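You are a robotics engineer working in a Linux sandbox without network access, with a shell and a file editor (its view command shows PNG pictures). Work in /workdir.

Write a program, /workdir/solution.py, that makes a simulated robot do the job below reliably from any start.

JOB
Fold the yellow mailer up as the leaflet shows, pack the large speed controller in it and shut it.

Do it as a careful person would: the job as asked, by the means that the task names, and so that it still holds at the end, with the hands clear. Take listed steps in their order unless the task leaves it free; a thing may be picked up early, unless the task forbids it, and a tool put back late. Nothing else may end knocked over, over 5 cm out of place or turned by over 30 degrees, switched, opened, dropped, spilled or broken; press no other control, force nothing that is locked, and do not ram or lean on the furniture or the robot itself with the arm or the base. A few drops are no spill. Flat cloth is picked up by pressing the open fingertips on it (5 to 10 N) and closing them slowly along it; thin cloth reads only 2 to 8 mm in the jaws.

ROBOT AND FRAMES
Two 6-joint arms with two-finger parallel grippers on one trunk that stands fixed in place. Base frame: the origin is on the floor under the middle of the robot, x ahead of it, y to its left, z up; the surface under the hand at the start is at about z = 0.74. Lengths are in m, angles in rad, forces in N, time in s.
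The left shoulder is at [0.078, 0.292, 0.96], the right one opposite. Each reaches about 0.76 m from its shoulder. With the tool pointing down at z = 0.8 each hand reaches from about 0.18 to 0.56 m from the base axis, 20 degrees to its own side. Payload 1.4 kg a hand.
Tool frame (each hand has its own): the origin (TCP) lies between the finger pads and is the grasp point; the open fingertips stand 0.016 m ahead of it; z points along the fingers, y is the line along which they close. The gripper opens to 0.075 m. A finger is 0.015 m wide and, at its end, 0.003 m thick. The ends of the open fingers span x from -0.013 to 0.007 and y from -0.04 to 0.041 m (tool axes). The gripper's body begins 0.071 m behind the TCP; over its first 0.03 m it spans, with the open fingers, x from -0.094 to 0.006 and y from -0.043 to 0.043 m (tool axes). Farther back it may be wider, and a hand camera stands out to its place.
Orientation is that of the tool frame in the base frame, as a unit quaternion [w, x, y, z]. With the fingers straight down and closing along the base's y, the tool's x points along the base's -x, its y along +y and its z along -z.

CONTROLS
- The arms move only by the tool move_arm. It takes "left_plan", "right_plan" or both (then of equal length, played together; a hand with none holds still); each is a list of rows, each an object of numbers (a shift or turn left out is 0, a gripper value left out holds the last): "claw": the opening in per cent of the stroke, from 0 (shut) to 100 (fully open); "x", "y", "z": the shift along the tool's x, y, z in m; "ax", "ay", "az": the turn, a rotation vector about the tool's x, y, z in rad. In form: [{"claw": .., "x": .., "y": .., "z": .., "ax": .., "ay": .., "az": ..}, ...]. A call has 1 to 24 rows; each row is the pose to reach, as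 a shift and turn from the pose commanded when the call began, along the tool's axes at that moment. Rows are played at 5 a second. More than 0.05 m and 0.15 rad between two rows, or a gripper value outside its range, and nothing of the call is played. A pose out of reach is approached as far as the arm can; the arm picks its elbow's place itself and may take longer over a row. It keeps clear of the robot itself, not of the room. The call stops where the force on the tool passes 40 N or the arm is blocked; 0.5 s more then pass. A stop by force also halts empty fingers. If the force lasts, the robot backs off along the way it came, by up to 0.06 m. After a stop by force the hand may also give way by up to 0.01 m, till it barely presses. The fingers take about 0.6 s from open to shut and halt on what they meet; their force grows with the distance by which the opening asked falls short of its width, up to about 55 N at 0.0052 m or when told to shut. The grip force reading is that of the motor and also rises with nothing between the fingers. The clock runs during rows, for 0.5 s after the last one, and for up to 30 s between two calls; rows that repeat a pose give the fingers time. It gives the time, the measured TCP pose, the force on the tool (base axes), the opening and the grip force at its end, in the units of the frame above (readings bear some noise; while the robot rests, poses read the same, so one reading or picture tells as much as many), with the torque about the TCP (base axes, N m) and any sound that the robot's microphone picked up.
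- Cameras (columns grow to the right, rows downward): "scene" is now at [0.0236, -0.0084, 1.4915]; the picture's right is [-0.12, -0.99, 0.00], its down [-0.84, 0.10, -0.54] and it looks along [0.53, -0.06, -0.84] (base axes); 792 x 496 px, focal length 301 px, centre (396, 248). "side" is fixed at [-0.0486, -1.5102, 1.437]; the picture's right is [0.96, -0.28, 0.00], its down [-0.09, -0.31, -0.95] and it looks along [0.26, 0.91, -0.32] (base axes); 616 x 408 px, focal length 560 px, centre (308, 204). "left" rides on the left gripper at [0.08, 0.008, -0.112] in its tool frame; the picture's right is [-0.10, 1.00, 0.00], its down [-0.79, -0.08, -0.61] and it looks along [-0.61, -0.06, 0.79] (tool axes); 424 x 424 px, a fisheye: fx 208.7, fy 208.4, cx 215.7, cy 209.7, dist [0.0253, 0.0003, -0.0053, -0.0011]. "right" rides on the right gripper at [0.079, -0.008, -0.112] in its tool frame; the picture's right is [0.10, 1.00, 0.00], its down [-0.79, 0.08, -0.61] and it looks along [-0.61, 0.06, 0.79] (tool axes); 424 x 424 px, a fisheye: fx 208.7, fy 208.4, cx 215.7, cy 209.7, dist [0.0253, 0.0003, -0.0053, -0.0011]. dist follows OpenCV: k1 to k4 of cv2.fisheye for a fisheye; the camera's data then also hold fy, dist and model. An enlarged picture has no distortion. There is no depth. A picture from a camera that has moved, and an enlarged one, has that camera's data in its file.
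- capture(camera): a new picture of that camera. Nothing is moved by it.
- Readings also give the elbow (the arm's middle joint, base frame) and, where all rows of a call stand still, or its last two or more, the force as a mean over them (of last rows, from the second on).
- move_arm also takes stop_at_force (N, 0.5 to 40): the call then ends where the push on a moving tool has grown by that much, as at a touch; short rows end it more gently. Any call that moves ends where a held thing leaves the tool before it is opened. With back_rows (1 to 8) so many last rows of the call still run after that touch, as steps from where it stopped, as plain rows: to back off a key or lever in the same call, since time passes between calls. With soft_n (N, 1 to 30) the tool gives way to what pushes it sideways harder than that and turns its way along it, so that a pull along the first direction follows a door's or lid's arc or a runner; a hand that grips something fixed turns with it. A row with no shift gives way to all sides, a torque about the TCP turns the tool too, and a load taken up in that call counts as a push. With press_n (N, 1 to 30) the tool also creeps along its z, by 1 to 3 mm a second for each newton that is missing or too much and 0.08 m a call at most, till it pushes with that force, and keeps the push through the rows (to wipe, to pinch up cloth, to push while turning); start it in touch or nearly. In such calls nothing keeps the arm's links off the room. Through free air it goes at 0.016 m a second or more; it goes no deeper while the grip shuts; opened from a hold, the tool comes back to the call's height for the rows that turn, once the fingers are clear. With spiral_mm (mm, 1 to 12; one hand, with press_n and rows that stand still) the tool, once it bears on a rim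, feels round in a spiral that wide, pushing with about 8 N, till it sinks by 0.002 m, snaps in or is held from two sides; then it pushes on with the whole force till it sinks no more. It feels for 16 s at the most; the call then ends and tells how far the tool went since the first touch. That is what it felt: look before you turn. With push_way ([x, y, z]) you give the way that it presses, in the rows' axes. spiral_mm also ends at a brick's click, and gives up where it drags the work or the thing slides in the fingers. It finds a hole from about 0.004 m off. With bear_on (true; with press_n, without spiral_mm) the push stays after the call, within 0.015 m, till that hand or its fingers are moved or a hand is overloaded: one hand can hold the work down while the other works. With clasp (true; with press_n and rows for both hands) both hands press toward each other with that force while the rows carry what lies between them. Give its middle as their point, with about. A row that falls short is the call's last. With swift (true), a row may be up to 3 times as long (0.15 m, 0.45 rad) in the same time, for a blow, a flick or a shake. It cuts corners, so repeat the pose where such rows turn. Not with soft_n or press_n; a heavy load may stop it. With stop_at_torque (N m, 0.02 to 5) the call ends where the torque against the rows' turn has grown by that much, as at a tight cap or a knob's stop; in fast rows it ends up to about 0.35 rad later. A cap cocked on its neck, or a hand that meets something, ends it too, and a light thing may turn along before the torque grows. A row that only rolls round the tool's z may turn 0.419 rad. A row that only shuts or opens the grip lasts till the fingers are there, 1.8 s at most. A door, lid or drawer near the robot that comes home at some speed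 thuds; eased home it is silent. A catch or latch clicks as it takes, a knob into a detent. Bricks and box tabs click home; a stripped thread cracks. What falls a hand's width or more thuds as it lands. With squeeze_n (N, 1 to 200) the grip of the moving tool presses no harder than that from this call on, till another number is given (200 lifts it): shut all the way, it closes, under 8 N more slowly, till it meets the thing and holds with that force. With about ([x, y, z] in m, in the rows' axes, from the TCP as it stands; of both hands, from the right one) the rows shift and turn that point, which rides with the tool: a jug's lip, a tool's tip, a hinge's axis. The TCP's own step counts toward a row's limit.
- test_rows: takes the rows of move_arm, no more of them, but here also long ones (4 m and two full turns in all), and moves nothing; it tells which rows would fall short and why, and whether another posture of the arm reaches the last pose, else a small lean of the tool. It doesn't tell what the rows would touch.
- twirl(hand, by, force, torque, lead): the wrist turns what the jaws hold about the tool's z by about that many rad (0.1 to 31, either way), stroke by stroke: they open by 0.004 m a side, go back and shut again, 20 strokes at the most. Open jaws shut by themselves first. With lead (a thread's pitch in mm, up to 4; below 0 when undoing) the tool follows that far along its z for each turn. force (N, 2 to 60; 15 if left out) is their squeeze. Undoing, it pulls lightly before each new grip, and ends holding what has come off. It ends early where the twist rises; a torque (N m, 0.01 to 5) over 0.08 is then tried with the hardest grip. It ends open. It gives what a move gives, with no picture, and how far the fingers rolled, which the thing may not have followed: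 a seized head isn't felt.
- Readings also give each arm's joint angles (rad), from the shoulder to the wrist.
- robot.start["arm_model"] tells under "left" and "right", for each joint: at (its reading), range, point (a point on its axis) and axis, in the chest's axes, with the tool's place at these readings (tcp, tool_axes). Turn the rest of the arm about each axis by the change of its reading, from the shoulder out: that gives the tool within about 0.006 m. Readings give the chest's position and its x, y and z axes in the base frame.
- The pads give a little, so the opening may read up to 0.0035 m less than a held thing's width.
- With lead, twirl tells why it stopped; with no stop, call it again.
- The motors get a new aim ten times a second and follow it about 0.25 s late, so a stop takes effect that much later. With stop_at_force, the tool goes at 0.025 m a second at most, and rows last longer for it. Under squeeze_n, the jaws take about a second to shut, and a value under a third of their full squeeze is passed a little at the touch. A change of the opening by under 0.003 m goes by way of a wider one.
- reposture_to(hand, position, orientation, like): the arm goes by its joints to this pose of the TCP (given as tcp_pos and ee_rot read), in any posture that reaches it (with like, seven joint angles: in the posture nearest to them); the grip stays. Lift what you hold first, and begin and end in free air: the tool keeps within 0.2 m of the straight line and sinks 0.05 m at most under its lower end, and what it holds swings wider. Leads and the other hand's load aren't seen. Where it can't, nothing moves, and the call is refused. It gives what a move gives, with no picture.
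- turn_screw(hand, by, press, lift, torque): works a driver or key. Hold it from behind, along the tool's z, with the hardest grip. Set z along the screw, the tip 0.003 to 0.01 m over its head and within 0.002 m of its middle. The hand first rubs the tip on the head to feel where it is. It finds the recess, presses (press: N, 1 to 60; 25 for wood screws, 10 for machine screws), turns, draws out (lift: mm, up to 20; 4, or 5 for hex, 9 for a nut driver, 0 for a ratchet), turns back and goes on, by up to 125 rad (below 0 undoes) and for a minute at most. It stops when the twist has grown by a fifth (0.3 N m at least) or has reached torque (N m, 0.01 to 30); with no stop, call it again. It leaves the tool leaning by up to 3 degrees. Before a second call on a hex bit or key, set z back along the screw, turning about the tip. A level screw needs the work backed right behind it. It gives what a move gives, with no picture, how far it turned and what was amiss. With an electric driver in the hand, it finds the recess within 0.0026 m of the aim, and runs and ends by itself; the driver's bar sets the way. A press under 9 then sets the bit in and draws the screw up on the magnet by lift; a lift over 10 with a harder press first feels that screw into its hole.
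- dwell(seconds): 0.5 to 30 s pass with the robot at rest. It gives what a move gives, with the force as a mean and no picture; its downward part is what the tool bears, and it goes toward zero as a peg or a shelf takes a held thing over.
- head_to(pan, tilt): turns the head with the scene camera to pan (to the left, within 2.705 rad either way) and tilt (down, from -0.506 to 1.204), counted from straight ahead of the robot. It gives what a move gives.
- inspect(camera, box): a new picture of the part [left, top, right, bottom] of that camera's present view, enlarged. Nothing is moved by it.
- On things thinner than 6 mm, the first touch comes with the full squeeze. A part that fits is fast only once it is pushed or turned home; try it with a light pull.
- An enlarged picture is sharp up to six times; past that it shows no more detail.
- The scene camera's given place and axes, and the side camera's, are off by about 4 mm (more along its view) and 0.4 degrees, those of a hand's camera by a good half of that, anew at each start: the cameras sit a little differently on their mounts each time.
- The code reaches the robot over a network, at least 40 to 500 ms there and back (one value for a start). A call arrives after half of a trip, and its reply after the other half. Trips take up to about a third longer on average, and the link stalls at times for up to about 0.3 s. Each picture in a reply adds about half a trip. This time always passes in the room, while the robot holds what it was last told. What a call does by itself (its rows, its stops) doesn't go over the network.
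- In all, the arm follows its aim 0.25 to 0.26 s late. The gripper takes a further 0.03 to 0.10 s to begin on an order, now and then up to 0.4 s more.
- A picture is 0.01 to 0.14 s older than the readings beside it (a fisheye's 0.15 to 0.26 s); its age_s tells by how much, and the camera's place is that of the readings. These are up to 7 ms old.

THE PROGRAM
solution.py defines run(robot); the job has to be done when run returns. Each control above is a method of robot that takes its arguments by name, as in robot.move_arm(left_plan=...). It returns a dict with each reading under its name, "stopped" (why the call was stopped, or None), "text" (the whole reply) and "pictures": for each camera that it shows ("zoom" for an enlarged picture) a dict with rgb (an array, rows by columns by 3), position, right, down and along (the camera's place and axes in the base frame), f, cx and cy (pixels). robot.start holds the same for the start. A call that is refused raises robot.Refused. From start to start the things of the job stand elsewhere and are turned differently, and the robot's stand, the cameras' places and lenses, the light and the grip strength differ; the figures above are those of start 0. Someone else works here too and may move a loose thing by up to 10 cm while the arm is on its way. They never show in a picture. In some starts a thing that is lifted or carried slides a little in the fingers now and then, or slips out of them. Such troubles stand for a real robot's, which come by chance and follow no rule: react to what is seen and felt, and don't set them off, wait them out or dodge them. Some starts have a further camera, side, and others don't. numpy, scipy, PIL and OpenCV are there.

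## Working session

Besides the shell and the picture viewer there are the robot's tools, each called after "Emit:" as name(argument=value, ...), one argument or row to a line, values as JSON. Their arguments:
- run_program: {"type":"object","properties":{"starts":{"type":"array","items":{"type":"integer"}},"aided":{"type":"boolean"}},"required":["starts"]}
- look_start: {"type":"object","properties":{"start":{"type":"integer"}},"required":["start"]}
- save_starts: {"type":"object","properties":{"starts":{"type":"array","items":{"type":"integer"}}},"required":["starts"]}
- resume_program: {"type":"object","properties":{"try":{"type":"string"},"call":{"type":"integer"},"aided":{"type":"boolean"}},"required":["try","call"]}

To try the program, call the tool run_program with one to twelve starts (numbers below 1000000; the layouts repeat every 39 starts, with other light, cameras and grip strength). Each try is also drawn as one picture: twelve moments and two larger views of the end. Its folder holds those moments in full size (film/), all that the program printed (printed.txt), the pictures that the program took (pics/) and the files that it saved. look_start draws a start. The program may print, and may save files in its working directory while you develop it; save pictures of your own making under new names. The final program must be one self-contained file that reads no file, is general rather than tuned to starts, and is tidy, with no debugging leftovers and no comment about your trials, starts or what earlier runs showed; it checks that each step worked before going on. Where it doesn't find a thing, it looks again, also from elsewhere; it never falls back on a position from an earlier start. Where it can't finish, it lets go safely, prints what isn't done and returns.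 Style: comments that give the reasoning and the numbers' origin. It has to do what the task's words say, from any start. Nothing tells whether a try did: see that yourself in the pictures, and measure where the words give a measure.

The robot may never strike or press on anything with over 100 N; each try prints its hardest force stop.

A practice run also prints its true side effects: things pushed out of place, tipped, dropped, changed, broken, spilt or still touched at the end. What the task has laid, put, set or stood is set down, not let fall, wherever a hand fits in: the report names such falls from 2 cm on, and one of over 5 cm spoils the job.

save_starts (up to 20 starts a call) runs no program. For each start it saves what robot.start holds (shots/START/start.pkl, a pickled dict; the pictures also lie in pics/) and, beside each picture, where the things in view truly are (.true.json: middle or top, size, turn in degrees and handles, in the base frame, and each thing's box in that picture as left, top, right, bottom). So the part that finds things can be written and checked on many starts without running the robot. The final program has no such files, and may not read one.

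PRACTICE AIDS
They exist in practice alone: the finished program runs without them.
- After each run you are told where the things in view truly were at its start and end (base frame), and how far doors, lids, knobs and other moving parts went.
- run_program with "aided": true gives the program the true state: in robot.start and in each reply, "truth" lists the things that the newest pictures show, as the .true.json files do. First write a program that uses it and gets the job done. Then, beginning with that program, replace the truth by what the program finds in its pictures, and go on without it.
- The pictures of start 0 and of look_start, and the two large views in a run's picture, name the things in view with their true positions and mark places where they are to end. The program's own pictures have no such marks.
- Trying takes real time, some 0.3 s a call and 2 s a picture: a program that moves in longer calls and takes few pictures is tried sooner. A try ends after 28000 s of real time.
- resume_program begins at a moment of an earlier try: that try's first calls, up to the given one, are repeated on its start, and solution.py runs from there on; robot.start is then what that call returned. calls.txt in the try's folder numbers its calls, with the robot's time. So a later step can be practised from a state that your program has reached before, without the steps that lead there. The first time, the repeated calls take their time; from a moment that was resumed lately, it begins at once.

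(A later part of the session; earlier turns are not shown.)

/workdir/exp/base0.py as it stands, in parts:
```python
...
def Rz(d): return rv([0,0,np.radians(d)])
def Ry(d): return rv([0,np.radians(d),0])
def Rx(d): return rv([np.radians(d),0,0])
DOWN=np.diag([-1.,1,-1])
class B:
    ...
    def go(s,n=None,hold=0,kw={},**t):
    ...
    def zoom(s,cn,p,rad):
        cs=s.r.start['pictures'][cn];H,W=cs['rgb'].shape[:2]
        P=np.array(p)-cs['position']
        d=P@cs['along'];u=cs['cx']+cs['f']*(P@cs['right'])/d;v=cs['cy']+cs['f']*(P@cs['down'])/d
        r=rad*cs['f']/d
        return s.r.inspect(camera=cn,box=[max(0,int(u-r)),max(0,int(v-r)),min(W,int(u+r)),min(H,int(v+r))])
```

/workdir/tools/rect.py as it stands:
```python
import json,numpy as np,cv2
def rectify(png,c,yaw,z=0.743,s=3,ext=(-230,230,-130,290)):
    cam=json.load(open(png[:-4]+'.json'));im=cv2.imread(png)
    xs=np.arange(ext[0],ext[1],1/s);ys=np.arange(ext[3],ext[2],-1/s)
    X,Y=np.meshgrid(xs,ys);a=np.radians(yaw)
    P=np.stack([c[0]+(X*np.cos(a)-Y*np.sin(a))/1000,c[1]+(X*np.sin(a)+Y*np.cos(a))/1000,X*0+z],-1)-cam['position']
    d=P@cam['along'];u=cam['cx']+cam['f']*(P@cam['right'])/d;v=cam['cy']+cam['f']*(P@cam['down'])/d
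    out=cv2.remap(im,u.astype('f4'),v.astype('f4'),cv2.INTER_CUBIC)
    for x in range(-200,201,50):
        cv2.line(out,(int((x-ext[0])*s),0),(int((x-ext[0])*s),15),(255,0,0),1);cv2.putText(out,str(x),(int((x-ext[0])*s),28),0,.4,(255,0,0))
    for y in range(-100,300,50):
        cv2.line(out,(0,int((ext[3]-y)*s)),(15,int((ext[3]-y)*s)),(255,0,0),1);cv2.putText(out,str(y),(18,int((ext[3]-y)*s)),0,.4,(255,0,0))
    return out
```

View /workdir/view/a.png

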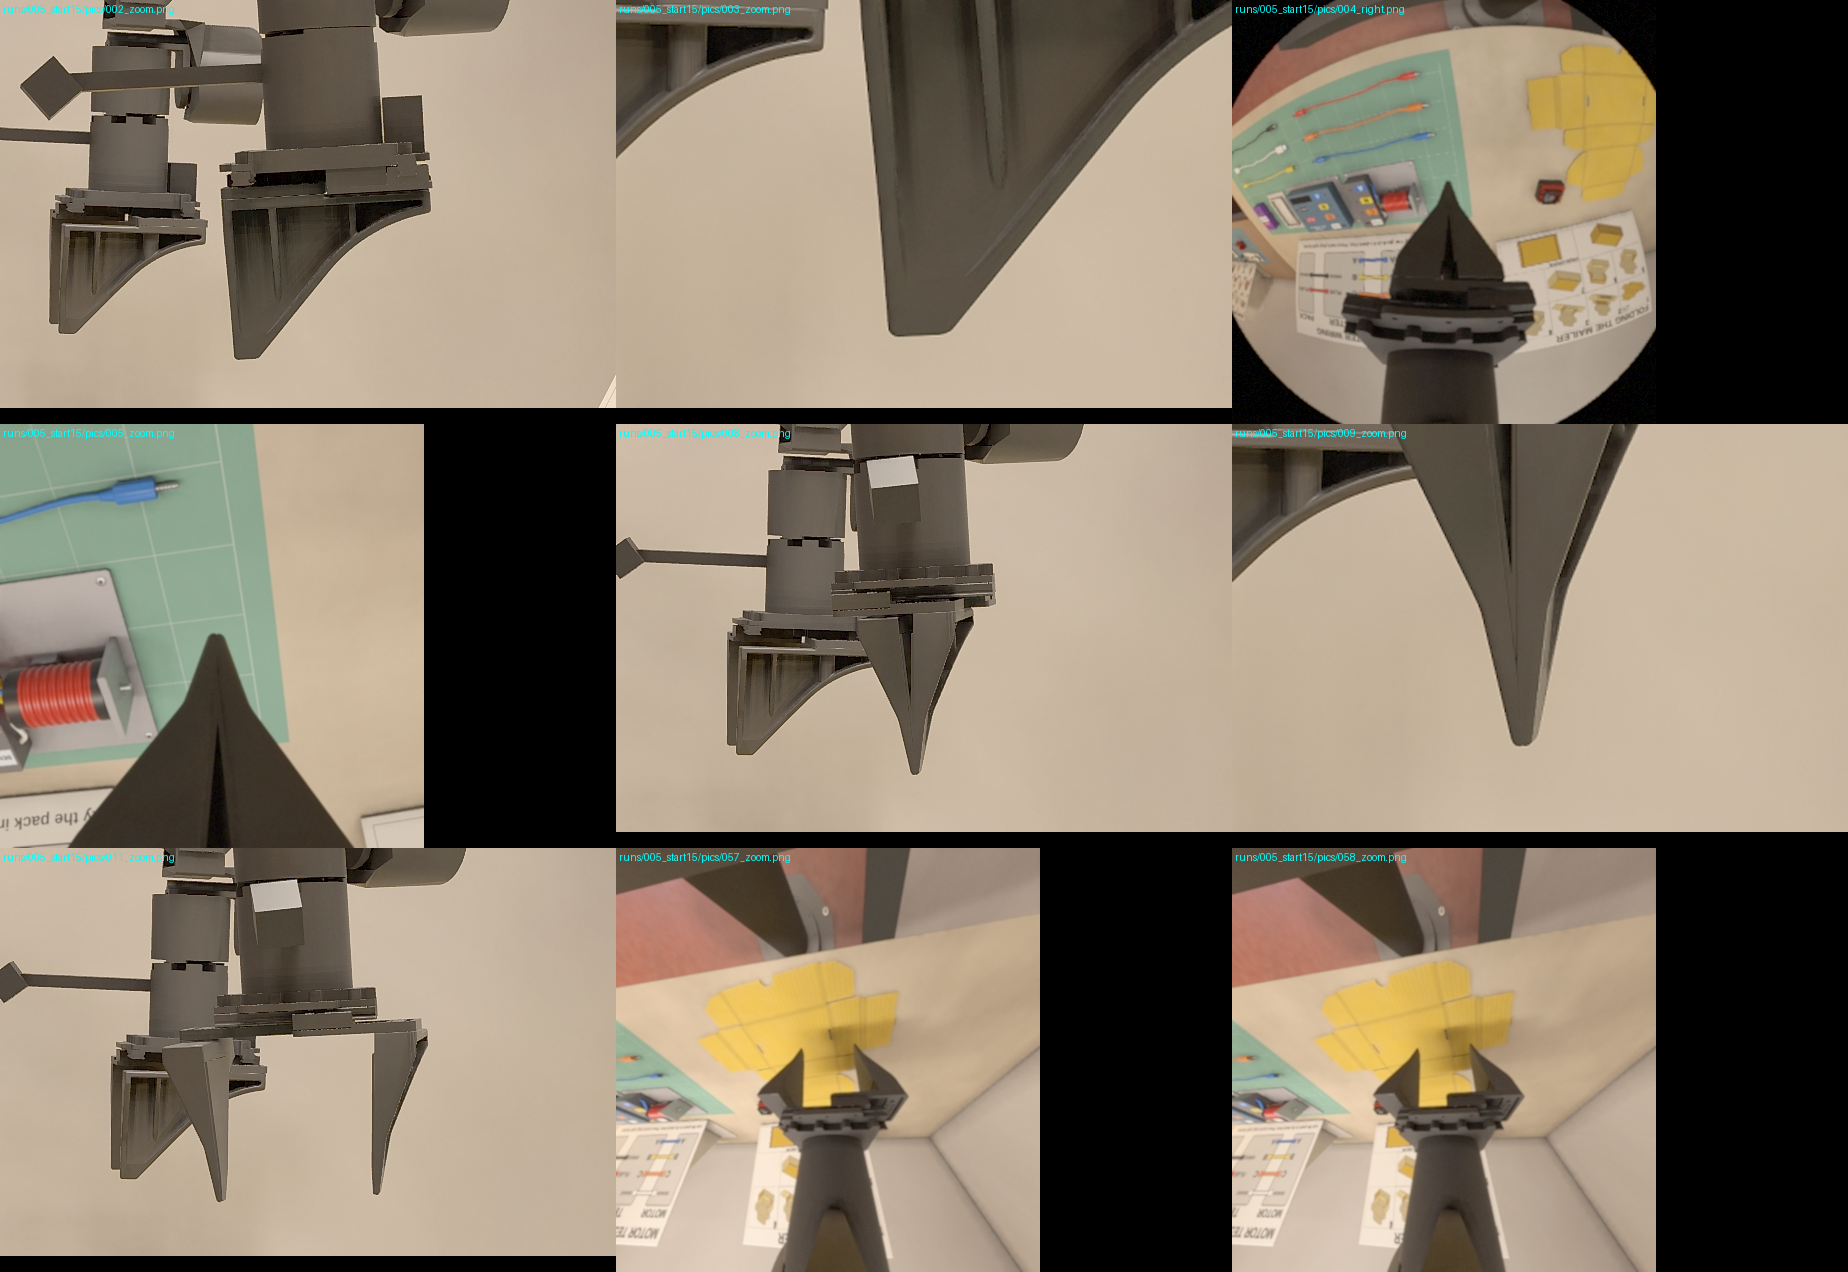

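```bash
cd /workdir; cat > exp/kin.py <<'E'
import numpy as np
from scipy.spatial.transform import Rotation as Rot
def quat(q): return Rot.from_quat([q[1],q[2],q[3],q[0]]).as_matrix()
J6=[0,1,3,4,5,6]
def skew(a): return np.array([[0,-a[2],a[1]],[a[2],0,-a[0]],[-a[1],a[0],0]])
class Kin:
    def __init__(s,start,h):
        m=start['arm_model'][h];C=np.array(start['chest axes']).T;c=np.array(start['chest position'])
        s.q0=np.array(m['at'])[J6];s.lim=np.array(m['range'])[J6]
        s.pt=np.array(m['point'])[J6]@C.T+c;a=np.array(m['axis'])[J6]@C.T;s.ax=a/np.linalg.norm(a,axis=1)[:,None]
        s.p0=C@np.array(m['tcp'])+c;s.R0=Rot.from_matrix(C@np.array(m['tool_axes']).T).as_matrix()
        s.K=[skew(a) for a in s.ax];s.K2=[k@k for k in s.K]
    def fk(s,q,jac=False):
        R=np.eye(3);t=np.zeros(3);A=[];P=[]
        for i in range(6):
            A.append(R@s.ax[i]);P.append(R@s.pt[i]+t)
            d=q[i]-s.q0[i];Ri=np.eye(3)+np.sin(d)*s.K[i]+(1-np.cos(d))*s.K2[i]
            t=t+R@(s.pt[i]-Ri@s.pt[i]);R=R@Ri
        p=R@s.p0+t
        if jac:
            A=np.array(A);P=np.array(P)
            return p,R@s.R0,np.vstack([np.cross(A,p-P).T,A.T]),P
        return p,R@s.R0
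    def ik(s,p,R,q):
        q=np.array(q,float)
        for _ in range(60):
            p1,R1,J,_=s.fk(q,True);e=np.r_[p-p1,Rot.from_matrix(R@R1.T).as_rotvec()]
            if np.abs(e).max()<1e-6:break
            d=np.linalg.solve(J.T@J+1e-6*np.eye(6),J.T@e);q+=d*min(1,0.3/np.abs(d).max())
        return q
E
python3 - <<'E'
import sys,pickle;sys.path.insert(0,'exp')
from kin import *
np.set_printoptions(precision=2,suppress=True,linewidth=220)
st=pickle.load(open('shots/15/start.pkl','rb'));L=pickle.load(open('runs/005_start15/log.pkl','rb'))
for h in('left','right'):
    k=Kin(st,h)
    p,R,J,P=k.fk(np.array([0,0,np.pi/2,0,np.pi/2,0]),True);print(h,p*1000,R,P*1000,J[3:].T,k.lim,sep='\n')
k=Kin(st,'left');qp=k.q0
for l in L:
    r=l['r'];q=np.array(r['left_joint angles'])[J6];p,R,J,_=k.fk(q,True)
    qc=k.ik(*l['cmd']['left'],q)
    qr=k.ik(np.array(r['left_tcp_pos']),quat(r['left_ee_rot']),q)
    print((p-r['left_tcp_pos'])*1000,'dq',np.round((qr-qp)*1000),'e',np.round((qc-qr)*1000),'tau',J.T@np.r_[r['left_contact_force'],r['left_torque']]);qp=qr
E
```

```text
left
[ 565.03  300.27 1240.01]
[[ 0. -0.  1.]
 [ 0.  1.  0.]
 [-1.  0.  0.]]
[[  59.78  300.02  919.1 ]
 [  79.81  299.97  960.  ]
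 [  79.76  300.02 1223.97]
 [ 324.74  300.12 1284.01]
 [ 398.79  300.13 1323.57]
 [ 434.06  300.18 1284.04]]
[[ 0.  0. -1.]
 [-0.  1.  0.]
 [-0.  1.  0.]
 [-0.  1. -0.]
 [-0. -0.  1.]
 [-1. -0. -0.]]
[[-2.58  3.02]
 [-1.54  2.06]
 [ 0.03  3.05]
 [-1.54  1.54]
 [ 0.03  3.11]
 [-2.06  2.06]]
right
[ 565.32 -299.75 1239.98]
[[-0. -0.  1.]
 [-0.  1.  0.]
 [-1. -0. -0.]]
[[  60.02 -299.98  919.1 ]
 [  80.07 -299.96  960.  ]
 [  80.   -299.97 1224.  ]
 [ 325.   -299.86 1283.97]
 [ 399.04 -299.87 1323.52]
 [ 434.34 -299.79 1284.02]]
[[ 0.  0.  1.]
 [-0.  1.  0.]
 [-0.  1.  0.]
 [-0.  1. -0.]
 [-0.  0. -1.]
 [ 1.  0. -0.]]
[[-2.58  3.02]
 [-1.54  2.06]
 [ 0.03  3.05]
 [-1.54  1.54]
 [ 0.03  3.11]
 [-2.06  2.06]]
[-0.31  0.38  0.06] dq [-138. -129.  380. -195.    2. -121.] e [ -8. -27.  18. -31.  -9. -18.] tau [ 0.13 -0.27 -1.16 -0.66 -0.1   0.06]
[0.05 0.1  0.  ] dq [ -3.  -1.   2. -10.  -2.  -3.] e [ -6. -26.  16. -21.  -8. -16.] tau [ 0.34 -0.29 -1.14 -0.67 -0.23  0.14]
[ 0.15 -0.    0.  ] dq [-0. -0.  0. -0.  0. -0.] e [ -5. -25.  16. -21.  -8. -16.] tau [ 0.26 -0.28 -1.17 -0.7  -0.2   0.13]
[-0.18  0.38  0.14] dq [-0. -1.  1. -0.  0. -0.] e [ -5. -24.  14. -20.  -8. -15.] tau [ 0.26 -0.   -0.74 -0.62 -0.19  0.08]
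[-0.03 -0.03  0.12] dq [ 444.  331.  114. -446.   -8.  416.] e [  9.  18. -17. -29.   0.  27.] tau [-0.39  0.23  0.74  0.58  0.27 -0.15]
[-0.08 -0.09  0.14] dq [-11.  50. -81.  -9.  -1.   7.] e [ -5.  26. -26.  11.   1.  -5.] tau [ 0.21  0.19  1.34  1.09 -0.1  -0.03]
[-0.35  0.13  0.26] dq [ 8.  0. 51. -2.  1.  4.] e [ 12. -32.  13. -18.   0.  16.] tau [-0.31 -0.06 -1.   -0.82  0.22 -0.03]
[-0.72  0.32 -0.23] dq [ 30. -60.  81. -17.  -1.  24.] e [  9. -29.  17. -29.   1.  19.] tau [-0.18 -0.2  -1.32 -0.98  0.18 -0.02]
[-0.44  0.29  0.13] dq [-10.   2. -45.  -9.  -1.   2.] e [ -9.  25. -23.   7.   2. -11.] tau [ 0.23  0.18  0.88  0.67 -0.13 -0.02]
[-0.49  0.02  0.15] dq [-2.  8. -8.  2.  2. -0.] e [ -9.  24. -23.   9.  -0. -13.] tau [ 0.32  0.26  1.33  0.96 -0.17 -0.01]
[ 0.13 -0.02  0.09] dq [-4.  5. -3. -3. -0. -2.] e [ -8.  24. -29.  14.  -0. -14.] tau [ 0.38  0.23  1.34  1.   -0.22  0.01]
[-0.25  0.14  0.15] dq [ -3.  10. -16.   4.  -1.  -3.] e [ -8.  20. -22.  13.   1. -14.] tau [ 0.2   0.55  1.6   1.05 -0.1  -0.01]
[-0.52  0.3  -0.05] dq [-3.  4. -7. -2. -0. -3.] e [ -7.  22. -24.  18.   1. -13.] tau [ 0.35  0.5   1.57  1.01 -0.16 -0.04]
[-0.72  0.5  -0.15] dq [ 0.  1. -1.  1.  0.  0.] e [ -5.  15. -13.  14.   1. -11.] tau [ 0.38  0.24  0.88  0.62 -0.22  0.07]
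[-0.29  0.44 -0.32] dq [ 1. -1.  1. -2.  1.  1.] e [ -4.  11.  -6.  13.   0. -10.] tau [ 0.06  0.24  0.47  0.23 -0.   -0.02]
[-0.34  0.28 -0.12] dq [ 0.  0.  1. -1.  0.  0.] e [-1.  5.  2. 11.  0. -7.] tau [ 0.16 -0.21  0.13  0.24 -0.12  0.07]
[-0.14  0.48 -0.12] dq [ 1. -0.  0. -0.  0.  1.] e [ 0. -1. 11.  8.  0. -6.] tau [-0.03 -0.11 -0.35 -0.27  0.03  0.03]
[ 0.07 -0.16  0.34] dq [-52.  -1.  34.   0.  -0. -40.] e [ -2. -26.  17.  -6.   0. -20.] tau [-0.26 -0.28 -0.99 -0.67  0.04  0.04]
[-0.39  0.33 -0.32] dq [44.  0. -5.  3.  0. 10.] e [  8.   0. -18.   5.  -0.  24.] tau [ 0.15  0.53  0.98  0.49  0.02 -0.08]
[-0.18 -0.16 -0.14] dq [ 53.   5. -50.   3.  -1.  49.] e [  6.  25. -14.  17.   1.  26.] tau [ 0.16  0.37  1.27  0.85  0.04 -0.14]
[-0.06  0.35 -0.18] dq [-37.   3.  13.  -2.   1.  -5.] e [ -8.  -8.  19.   3.  -0. -20.] tau [ 0.11 -0.42 -1.01 -0.64 -0.16  0.15]
[ 0.08 -0.12 -0.01] dq [ -5.  -0.   5.  -1.  -2. -11.] e [ -8. -11.  18.   2.   2. -14.] tau [ 0.26 -0.35 -0.85 -0.53 -0.21  0.14]
[-0.41  0.12 -0.1 ] dq [-6.  1.  2. -0.  1. -6.] e [ -7. -14.  20.   1.   1. -13.] tau [ 0.21 -0.53 -0.99 -0.53 -0.2   0.13]
[-0.14  0.42  0.08] dq [-4. -0.  4. -1.  1. -4.] e [ -8. -16.  20.   1.   0. -14.] tau [ 0.06 -0.67 -1.33 -0.72 -0.1   0.11]
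[-0.2   0.64 -0.31] dq [-2. -0.  6.  2.  1. -2.] e [-12. -19.  19.  -3.  -1. -18.] tau [ 0.    0.03 -0.48 -0.45 -0.03  0.07]
[-0.1   0.54 -0.31] dq [-0. -0.  1. -0.  0. -0.] e [ -6. -16.  14.  -1.  -1. -12.] tau [ 0.1  -0.21 -1.02 -0.79 -0.1   0.13]
[-0.1   0.42 -0.31] dq [ 2. -0.  0. -0. -0. -0.] e [ -2. -13.  10.   1.  -1.  -6.] tau [-0.05 -0.21 -0.95 -0.7   0.04  0.05]
[-0.34  0.05 -0.21] dq [ 1.  2. -2.  2. -1. -1.] e [  2. -12.   7.   0.  -0.  -0.] tau [-0.17 -0.32 -0.97 -0.61  0.08  0.03]
[-0.34  0.03 -0.21] dq [ 2. -0.  0. -0. -0. -0.] e [ 5. -9.  3.  2. -0.  5.] tau [-0.22  0.13 -0.26 -0.33  0.17 -0.  ]
[0.07 0.41 0.11] dq [ -1. -22.  -6.  45.  -2.  -1.] e [  6. -28. -24.  30.   2.   6.] tau [-0.15  0.63  0.51 -0.08  0.16 -0.06]
[-0.01  0.36 -0.2 ] dq [  1.  -1.  -1. -13.   3.   1.] e [  5.  13.  10. -30.  -1.   5.] tau [ 0.02 -0.2  -0.11  0.11 -0.02 -0.03]
[-0.51  0.46 -0.18] dq [ -1.  37.  23. -61.  -2.   1.] e [  6.  21.  15. -42.   1.   4.] tau [-0.05 -0.18  0.19  0.35  0.01 -0.  ]
[-0.12  0.16  0.17] dq [ 0. -3. -0.  6.  1. -2.] e [  6. -21. -12.  25.  -0.   6.] tau [-0.19  0.43  0.18 -0.19  0.14 -0.02]
[-0.41  0.21 -0.07] dq [ 1. -2.  1. 11. -1.  1.] e [  5. -24. -17.  21.   1.   5.] tau [-0.07  0.61  0.44 -0.06  0.1  -0.02]
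[-0.39  0.33 -0.35] dq [ 0. -1.  0.  5.  0.  0.] e [  5. -27. -20.  23.   1.   5.] tau [-0.15  0.52  0.24 -0.2   0.14 -0.02]
[-0.33 -0.1   0.21] dq [-1.  1. -6. 10.  0. -1.] e [  6. -32. -17.  20.   1.   6.] tau [-0.17  0.76  0.43 -0.22  0.19 -0.03]
[-0.31  0.43 -0.14] dq [ 1. -3. -1.  6. -1.  1.] e [  5. -33. -19.  21.   1.   5.] tau [-0.07  0.82  0.43 -0.24  0.12 -0.02]
[-0.52  0.74 -0.49] dq [ 1. -2.  1. -1.  1.  1.] e [  4. -26. -17.  15.   1.   4.] tau [-0.37  0.65  0.38 -0.17  0.29 -0.06]
[ 0.18  0.5  -0.12] dq [ 0.  1. -1.  0. -0.  0.] e [  3. -23. -12.   7.   1.   3.] tau [-0.3   0.31  0.45  0.14  0.2  -0.06]
[-0.12  0.2  -0.02] dq [-1. -1.  1. -2.  1. -1.] e [  4. -18. -11.   2.  -0.   4.] tau [ 0.05  0.61  0.51  0.02 -0.01 -0.  ]
[-0.09 -0.01 -0.01] dq [-1. -1.  1. -3. -1. -1.] e [  5. -13.  -9.  -2.   1.   5.] tau [ 0.02  0.42  0.41  0.06  0.   -0.01]
```

```bash
cd /workdir; cat > tools/outline.py <<'E'
import sys,json,cv2,numpy as np
from scipy.ndimage import map_coordinates
from scipy.optimize import least_squares
sys.path.insert(0,'tools')
from rect import rectify
s=6;ext=(-230,230,-130,290)
im=rectify('runs/004_start15/pics/001_zoom.png',[.321,.086],-85,s=s,ext=ext).astype(float)
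b,g,r=im[...,0],im[...,1],im[...,2]
tab=im[700:900,200:500].mean((0,1));k=tab[2]/tab[0]
Y=r-k*b;m=(Y>0.5*np.median(Y[1400:2000,1000:1600])).astype('u1')
cs,_=cv2.findContours(m,cv2.RETR_CCOMP,cv2.CHAIN_APPROX_NONE)
cs=sorted(cs,key=len)[::-1]
tomm=lambda c:np.c_[c[:,0,0]/s+ext[0],ext[3]-c[:,0,1]/s]
P=tomm(cs[0])
from scipy.spatial import cKDTree
def tf(x,P=P):
    Q=(P-[x[0],0])@np.array([[1,x[1]],[x[2],1]]);return Q/(1+Q[:,:1]*x[3])
def res(x):
    Q=tf(x);return cKDTree(Q).query(Q[::5]*[-1,1])[0]
x=least_squares(res,[1,-0.008,0.008,0],x_scale=[1,.01,.01,1e-5],diff_step=1e-2).x;print(x,res(x).mean())
Q=tf(x);w=Q[(np.abs(Q[:,0])>95)&(np.abs(Q[:,0])<190)&(np.abs(Q[:,1])<60)&(np.abs(Q[:,0])>140)]
y0=(w[w[:,1]>0,1].mean()+w[w[:,1]<0,1].mean())/2;Q[:,1]-=y0
A=cv2.approxPolyDP((Q*100).astype('i4'),35,True)[:,0]/100
print(np.round(A[A[:,0]>-1],1).tolist());print(np.round(A[A[:,0]<1],1).tolist())
for c in cs[1:]:
    q=tf(x,tomm(c))-[0,y0]
    if abs(q[:,1].mean())<5 and len(q)>50: print(q.min(0),q.max(0))
E
python3 tools/outline.py
```

```text
[ 1.41452010e+00 -9.23201104e-03  8.44533002e-03  1.13173626e-05] 0.24863472782379262
[[54.2, 249.8], [45.5, 251.5], [-0.5, -93.8], [1.1, -93.8], [1.8, -94.3], [2.1, -94.0], [2.8, -94.4], [2.5, -94.0], [3.5, -93.6], [4.0, -94.8], [6.0, -95.0], [6.0, -95.8], [9.4, -99.5], [10.2, -99.7], [10.9, -103.5], [12.9, -104.2], [11.5, -104.9], [19.4, -104.6], [16.2, -104.1], [41.0, -103.8], [40.7, -104.4], [79.5, -104.7], [80.3, -104.6], [79.5, -104.1], [80.0, -103.6], [80.5, -103.8], [81.2, -102.8], [94.1, -101.9], [99.3, -101.1], [97.8, -100.9], [98.2, -100.4], [101.8, -100.4], [101.6, -100.9], [99.6, -101.1], [102.0, -101.3], [126.7, -86.8], [126.9, -59.2], [124.0, -55.2], [120.2, -54.8], [119.0, -53.8], [118.5, -54.0], [119.0, -54.6], [82.6, -55.1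], [80.7, -54.1], [80.6, -53.1], [81.1, -52.6], [84.2, -52.2], [84.4, -51.3], [86.2, -51.5], [85.9, -52.2], [86.9, -52.7], [87.2, -52.2], [88.7, -52.0], [88.2, -52.7], [89.1, -53.0], [95.4, -52.9], [96.2, -53.4], [124.2, -52.5], [124.0, -53.0], [136.6, -53.1], [136.8, -52.8], [136.0, -52.4], [137.0, -52.0], [137.3, -49.0], [138.2, -48.6], [138.2, -48.1], [142.0, -48.2], [142.1, -48.8], [148.3, -48.9], [155.4, -48.0], [166.1, -47.9], [165.6, -47.7], [166.1, -47.4], [168.2, -47.6], [168.9, -46.4], [170.4, -46.8], [169.2, -47.1], [180.3, -47.0], [179.7, -46.7], [182.2, -46.7], [183.2, -46.2], [183.3, -45.5], [183.5, -46.2], [193.0, -46.1], [193.0, -44.8], [193.6, -44.0], [193.6, -11.5], [193.9, -10.4], [195.9, -8.9], [196.3, -8.1], [195.8, -7.4], [196.3, -6.4], [195.6, -4.1], [196.1, 8.2], [194.1, 10.2], [193.6, 11.8], [193.7, 44.3], [193.2, 45.7], [161.7, 48.0], [138.1, 48.6], [137.0, 49.9], [136.8, 52.6], [135.5, 53.2], [89.6, 52.9], [84.5, 51.6], [82.3, 51.8], [80.8, 52.8], [81.5, 54.8], [84.3, 54.4], [108.6, 55.0], [123.1, 54.7], [126.9, 58.5], [127.0, 86.3], [126.2, 87.3], [102.7, 101.0], [81.9, 102.4], [79.1, 105.1], [74.3, 105.0], [73.1, 107.1], [74.0, 108.3], [75.6, 107.8], [77.1, 108.3], [76.8, 108.9], [77.5, 109.3], [80.1, 108.6], [81.0, 109.6], [83.8, 110.7], [84.1, 111.5], [85.0, 111.2], [85.6, 111.7], [85.6, 112.5], [86.5, 111.8], [87.8, 112.6], [89.3, 114.3], [90.0, 114.3], [94.0, 117.6], [101.0, 125.2], [109.3, 136.9], [115.7, 149.0], [115.8, 179.9], [115.3, 182.1], [114.3, 183.1], [73.7, 197.6], [73.1, 199.4], [72.9, 203.7], [71.4, 205.1], [68.1, 205.3], [67.1, 206.8], [67.3, 229.6], [65.4, 238.3], [60.8, 245.2]]
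[[-44.5, 251.5], [-53.6, 249.9], [-60.0, 246.0], [-65.6, 238.0], [-67.5, 227.6], [-67.0, 207.0], [-68.4, 205.0], [-71.7, 204.9], [-72.7, 203.9], [-72.8, 199.2], [-73.3, 197.8], [-75.0, 196.8], [-85.2, 193.7], [-115.2, 182.7], [-116.0, 181.2], [-115.6, 169.5], [-116.0, 150.7], [-115.1, 147.8], [-114.3, 147.3], [-114.3, 146.2], [-112.5, 142.8], [-111.7, 142.1], [-109.9, 138.3], [-109.0, 137.8], [-109.0, 136.8], [-102.3, 127.0], [-97.3, 122.0], [-97.2, 121.1], [-94.0, 117.6], [-91.2, 115.9], [-89.9, 114.4], [-88.9, 114.2], [-86.7, 112.0], [-86.7, 112.5], [-86.0, 112.6], [-86.0, 111.8], [-85.2, 111.3], [-83.9, 111.8], [-83.2, 110.6], [-82.2, 111.1], [-81.7, 109.8], [-80.5, 110.3], [-80.9, 109.4], [-79.9, 108.8], [-79.6, 109.6], [-77.6, 109.2], [-77.7, 108.4], [-76.4, 108.2], [-76.0, 108.9], [-73.4, 108.5], [-73.9, 107.7], [-72.7, 107.3], [-72.6, 106.0], [-73.9, 105.0], [-79.1, 105.1], [-80.4, 104.1], [-80.9, 102.8], [-82.1, 102.1], [-94.5, 101.7], [-103.0, 100.6], [-126.0, 87.4], [-126.9, 86.5], [-127.4, 84.0], [-126.9, 79.4], [-127.2, 62.7], [-126.4, 59.0], [-126.9, 58.3], [-125.8, 57.2], [-125.4, 57.8], [-124.9, 57.5], [-125.3, 56.6], [-124.3, 55.6], [-123.9, 56.5], [-122.8, 55.6], [-123.6, 55.3], [-123.3, 55.0], [-81.7, 55.7], [-80.8, 55.4], [-83.2, 54.7], [-81.0, 54.9], [-80.0, 53.2], [-81.5, 51.7], [-84.0, 51.2], [-89.0, 52.6], [-103.6, 52.9], [-104.9, 53.8], [-114.1, 53.7], [-106.2, 53.3], [-106.2, 52.8], [-135.7, 52.7], [-136.5, 52.6], [-137.2, 51.6], [-137.2, 49.1], [-138.6, 48.4], [-158.6, 47.8], [-193.3, 45.5], [-194.0, 43.6], [-193.6, 12.4], [-194.1, 11.6], [-193.9, 10.2], [-195.8, 8.7], [-195.4, 8.1], [-196.4, 7.2], [-194.8, 5.7], [-194.8, 2.4], [-196.2, 3.2], [-195.7, 1.7], [-195.0, 1.4], [-194.7, -1.5], [-195.0, -2.1], [-195.7, -1.1], [-196.4, -1.1], [-195.0, -3.0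], [-194.7, -5.8], [-195.2, -6.1], [-196.4, -5.1], [-195.7, -6.8], [-196.4, -7.5], [-194.9, -8.6], [-195.1, -9.1], [-195.9, -8.5], [-196.2, -8.8], [-194.8, -9.8], [-193.9, -11.2], [-194.1, -29.4], [-193.6, -36.7], [-194.0, -42.7], [-193.0, -45.4], [-186.7, -45.5], [-186.5, -46.0], [-188.7, -46.3], [-185.5, -46.6], [-183.8, -46.2], [-177.5, -46.0], [-177.2, -46.6], [-179.0, -46.9], [-175.6, -47.2], [-174.6, -46.7], [-166.8, -46.6], [-167.0, -47.1], [-168.3, -47.5], [-165.0, -48.0], [-164.6, -47.3], [-157.1, -47.2], [-157.1, -47.7], [-158.9, -48.0], [-154.1, -48.6], [-153.9, -47.9], [-147.7, -47.8], [-147.7, -48.3], [-149.7, -48.6], [-144.7, -49.2], [-143.2, -49.0], [-144.9, -49.0], [-144.9, -48.3], [-138.0, -48.2], [-136.9, -49.9], [-136.4, -52.2], [-121.3, -52.4], [-121.4, -53.2], [-89.6, -52.6], [-88.1, -53.0], [-87.6, -51.8], [-85.3, -52.4], [-84.8, -51.2], [-83.2, -52.0], [-82.4, -51.7], [-82.4, -52.7], [-81.2, -52.7], [-80.6, -53.6], [-80.6, -54.6], [-81.4, -55.4], [-93.3, -55.0], [-122.0, -55.2], [-124.0, -56.0], [-126.4, -58.3], [-127.1, -60.2], [-127.4, -70.4], [-126.6, -86.9], [-125.6, -87.7], [-124.8, -87.2], [-124.8, -88.4], [-123.6, -87.9], [-123.7, -88.9], [-122.5, -88.6], [-123.0, -89.2], [-122.7, -89.6], [-121.3, -89.3], [-121.7, -89.9], [-121.2, -90.3], [-120.5, -89.8], [-120.3, -90.9], [-119.0, -90.8], [-119.3, -91.4], [-118.2, -91.1], [-117.8, -91.5], [-118.3, -92.0], [-116.0, -93.5], [-113.5, -93.8], [-114.0, -94.5], [-112.7, -94.5], [-112.8, -95.2], [-111.5, -96.0], [-110.4, -95.7], [-110.2, -96.7], [-109.4, -96.2], [-108.8, -96.7], [-109.4, -97.2], [-108.2, -96.9], [-107.8, -97.2], [-108.4, -97.7], [-107.2, -98.6], [-105.9, -98.2], [-106.0, -99.1], [-104.7, -98.9], [-105.0, -99.7], [-103.7, -99.6], [-103.9, -100.4], [-102.5, -100.1], [-102.2, -100.4],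 [-102.7, -100.9], [-101.5, -101.4], [-99.7, -101.5], [-99.9, -101.0], [-96.0, -100.8], [-96.5, -101.5], [-94.4, -102.0], [-88.2, -101.4], [-88.2, -101.9], [-89.5, -102.0], [-86.2, -102.6], [-82.8, -102.6], [-83.5, -102.1], [-82.3, -101.8], [-81.3, -102.1], [-81.5, -102.6], [-80.5, -104.0], [-79.8, -103.4], [-78.7, -104.1], [-79.8, -104.6], [-47.3, -104.9], [-50.1, -104.7], [-50.3, -104.0], [-20.4, -103.8], [-19.6, -104.8], [-11.3, -104.7], [-10.6, -104.2], [-10.9, -103.0], [-10.1, -102.5], [-10.2, -101.0], [-9.6, -100.7], [-9.6, -99.7], [-7.7, -97.4], [-7.2, -97.4], [-5.4, -95.0], [-1.4, -93.9], [-1.4, -93.1], [-0.5, -93.8]]
[-79.92199719 -11.22451424] [-73.92141608  11.80647736]
[ 73.89496742 -11.12403961] [79.60378331 11.86389082]
```

```bash
cd /workdir; cat exp/base0.py exp/kin.py - > solution.py <<'E'
def run(robot):
    b=B(robot);s=robot.start
    K={h:Kin(s,h) for h in('left','right')}
    m=[t for t in s['truth'] if t['name']=='yellow mailer'][0];c=np.array(m['centre'])
    park={'left':([0.27,0.42,0.98],DOWN,0),'right':([0.27,-0.40,0.98],DOWN,0)}
    b.go(**park)
    a=np.radians(m['yaw'])
    b.zoom('scene',c+0.07*np.array([-np.sin(a),np.cos(a),0]),0.24)
    rng=np.random.default_rng(1);data=[]
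    for h,sg in(('left',1),('right',-1)):
        q=K[h].q0
        for i in range(36):
            while True:
                p=c+[rng.uniform(-.03,.16),sg*rng.uniform(-.04,.13),rng.uniform(.06,.13)]
                R=Rx(-sg*rng.uniform(-10,50))@Ry(rng.uniform(-30,15))@Rz(-sg*rng.uniform(-30,110))@DOWN
                q1=K[h].ik(p,R,q)
                if np.all(q1>K[h].lim[:,0]+.1) and np.all(q1<K[h].lim[:,1]-.1) and np.linalg.norm(K[h].fk(q1)[0]-p)<1e-4 and Rot.from_matrix(R.T@b.cmd[h][1]).magnitude()<2.2: break
            q=q1
            r=b.go(**{h:(p,R,0 if i%6 else 100)},hold=1)
            r=robot.capture(camera=h)
            data.append(dict(h=h,qc=q,r=r))
        b.go(**{h:park[h]})
    pickle.dump((s,data),open('data.pkl','wb'))
E
```

```text
(no output)
```

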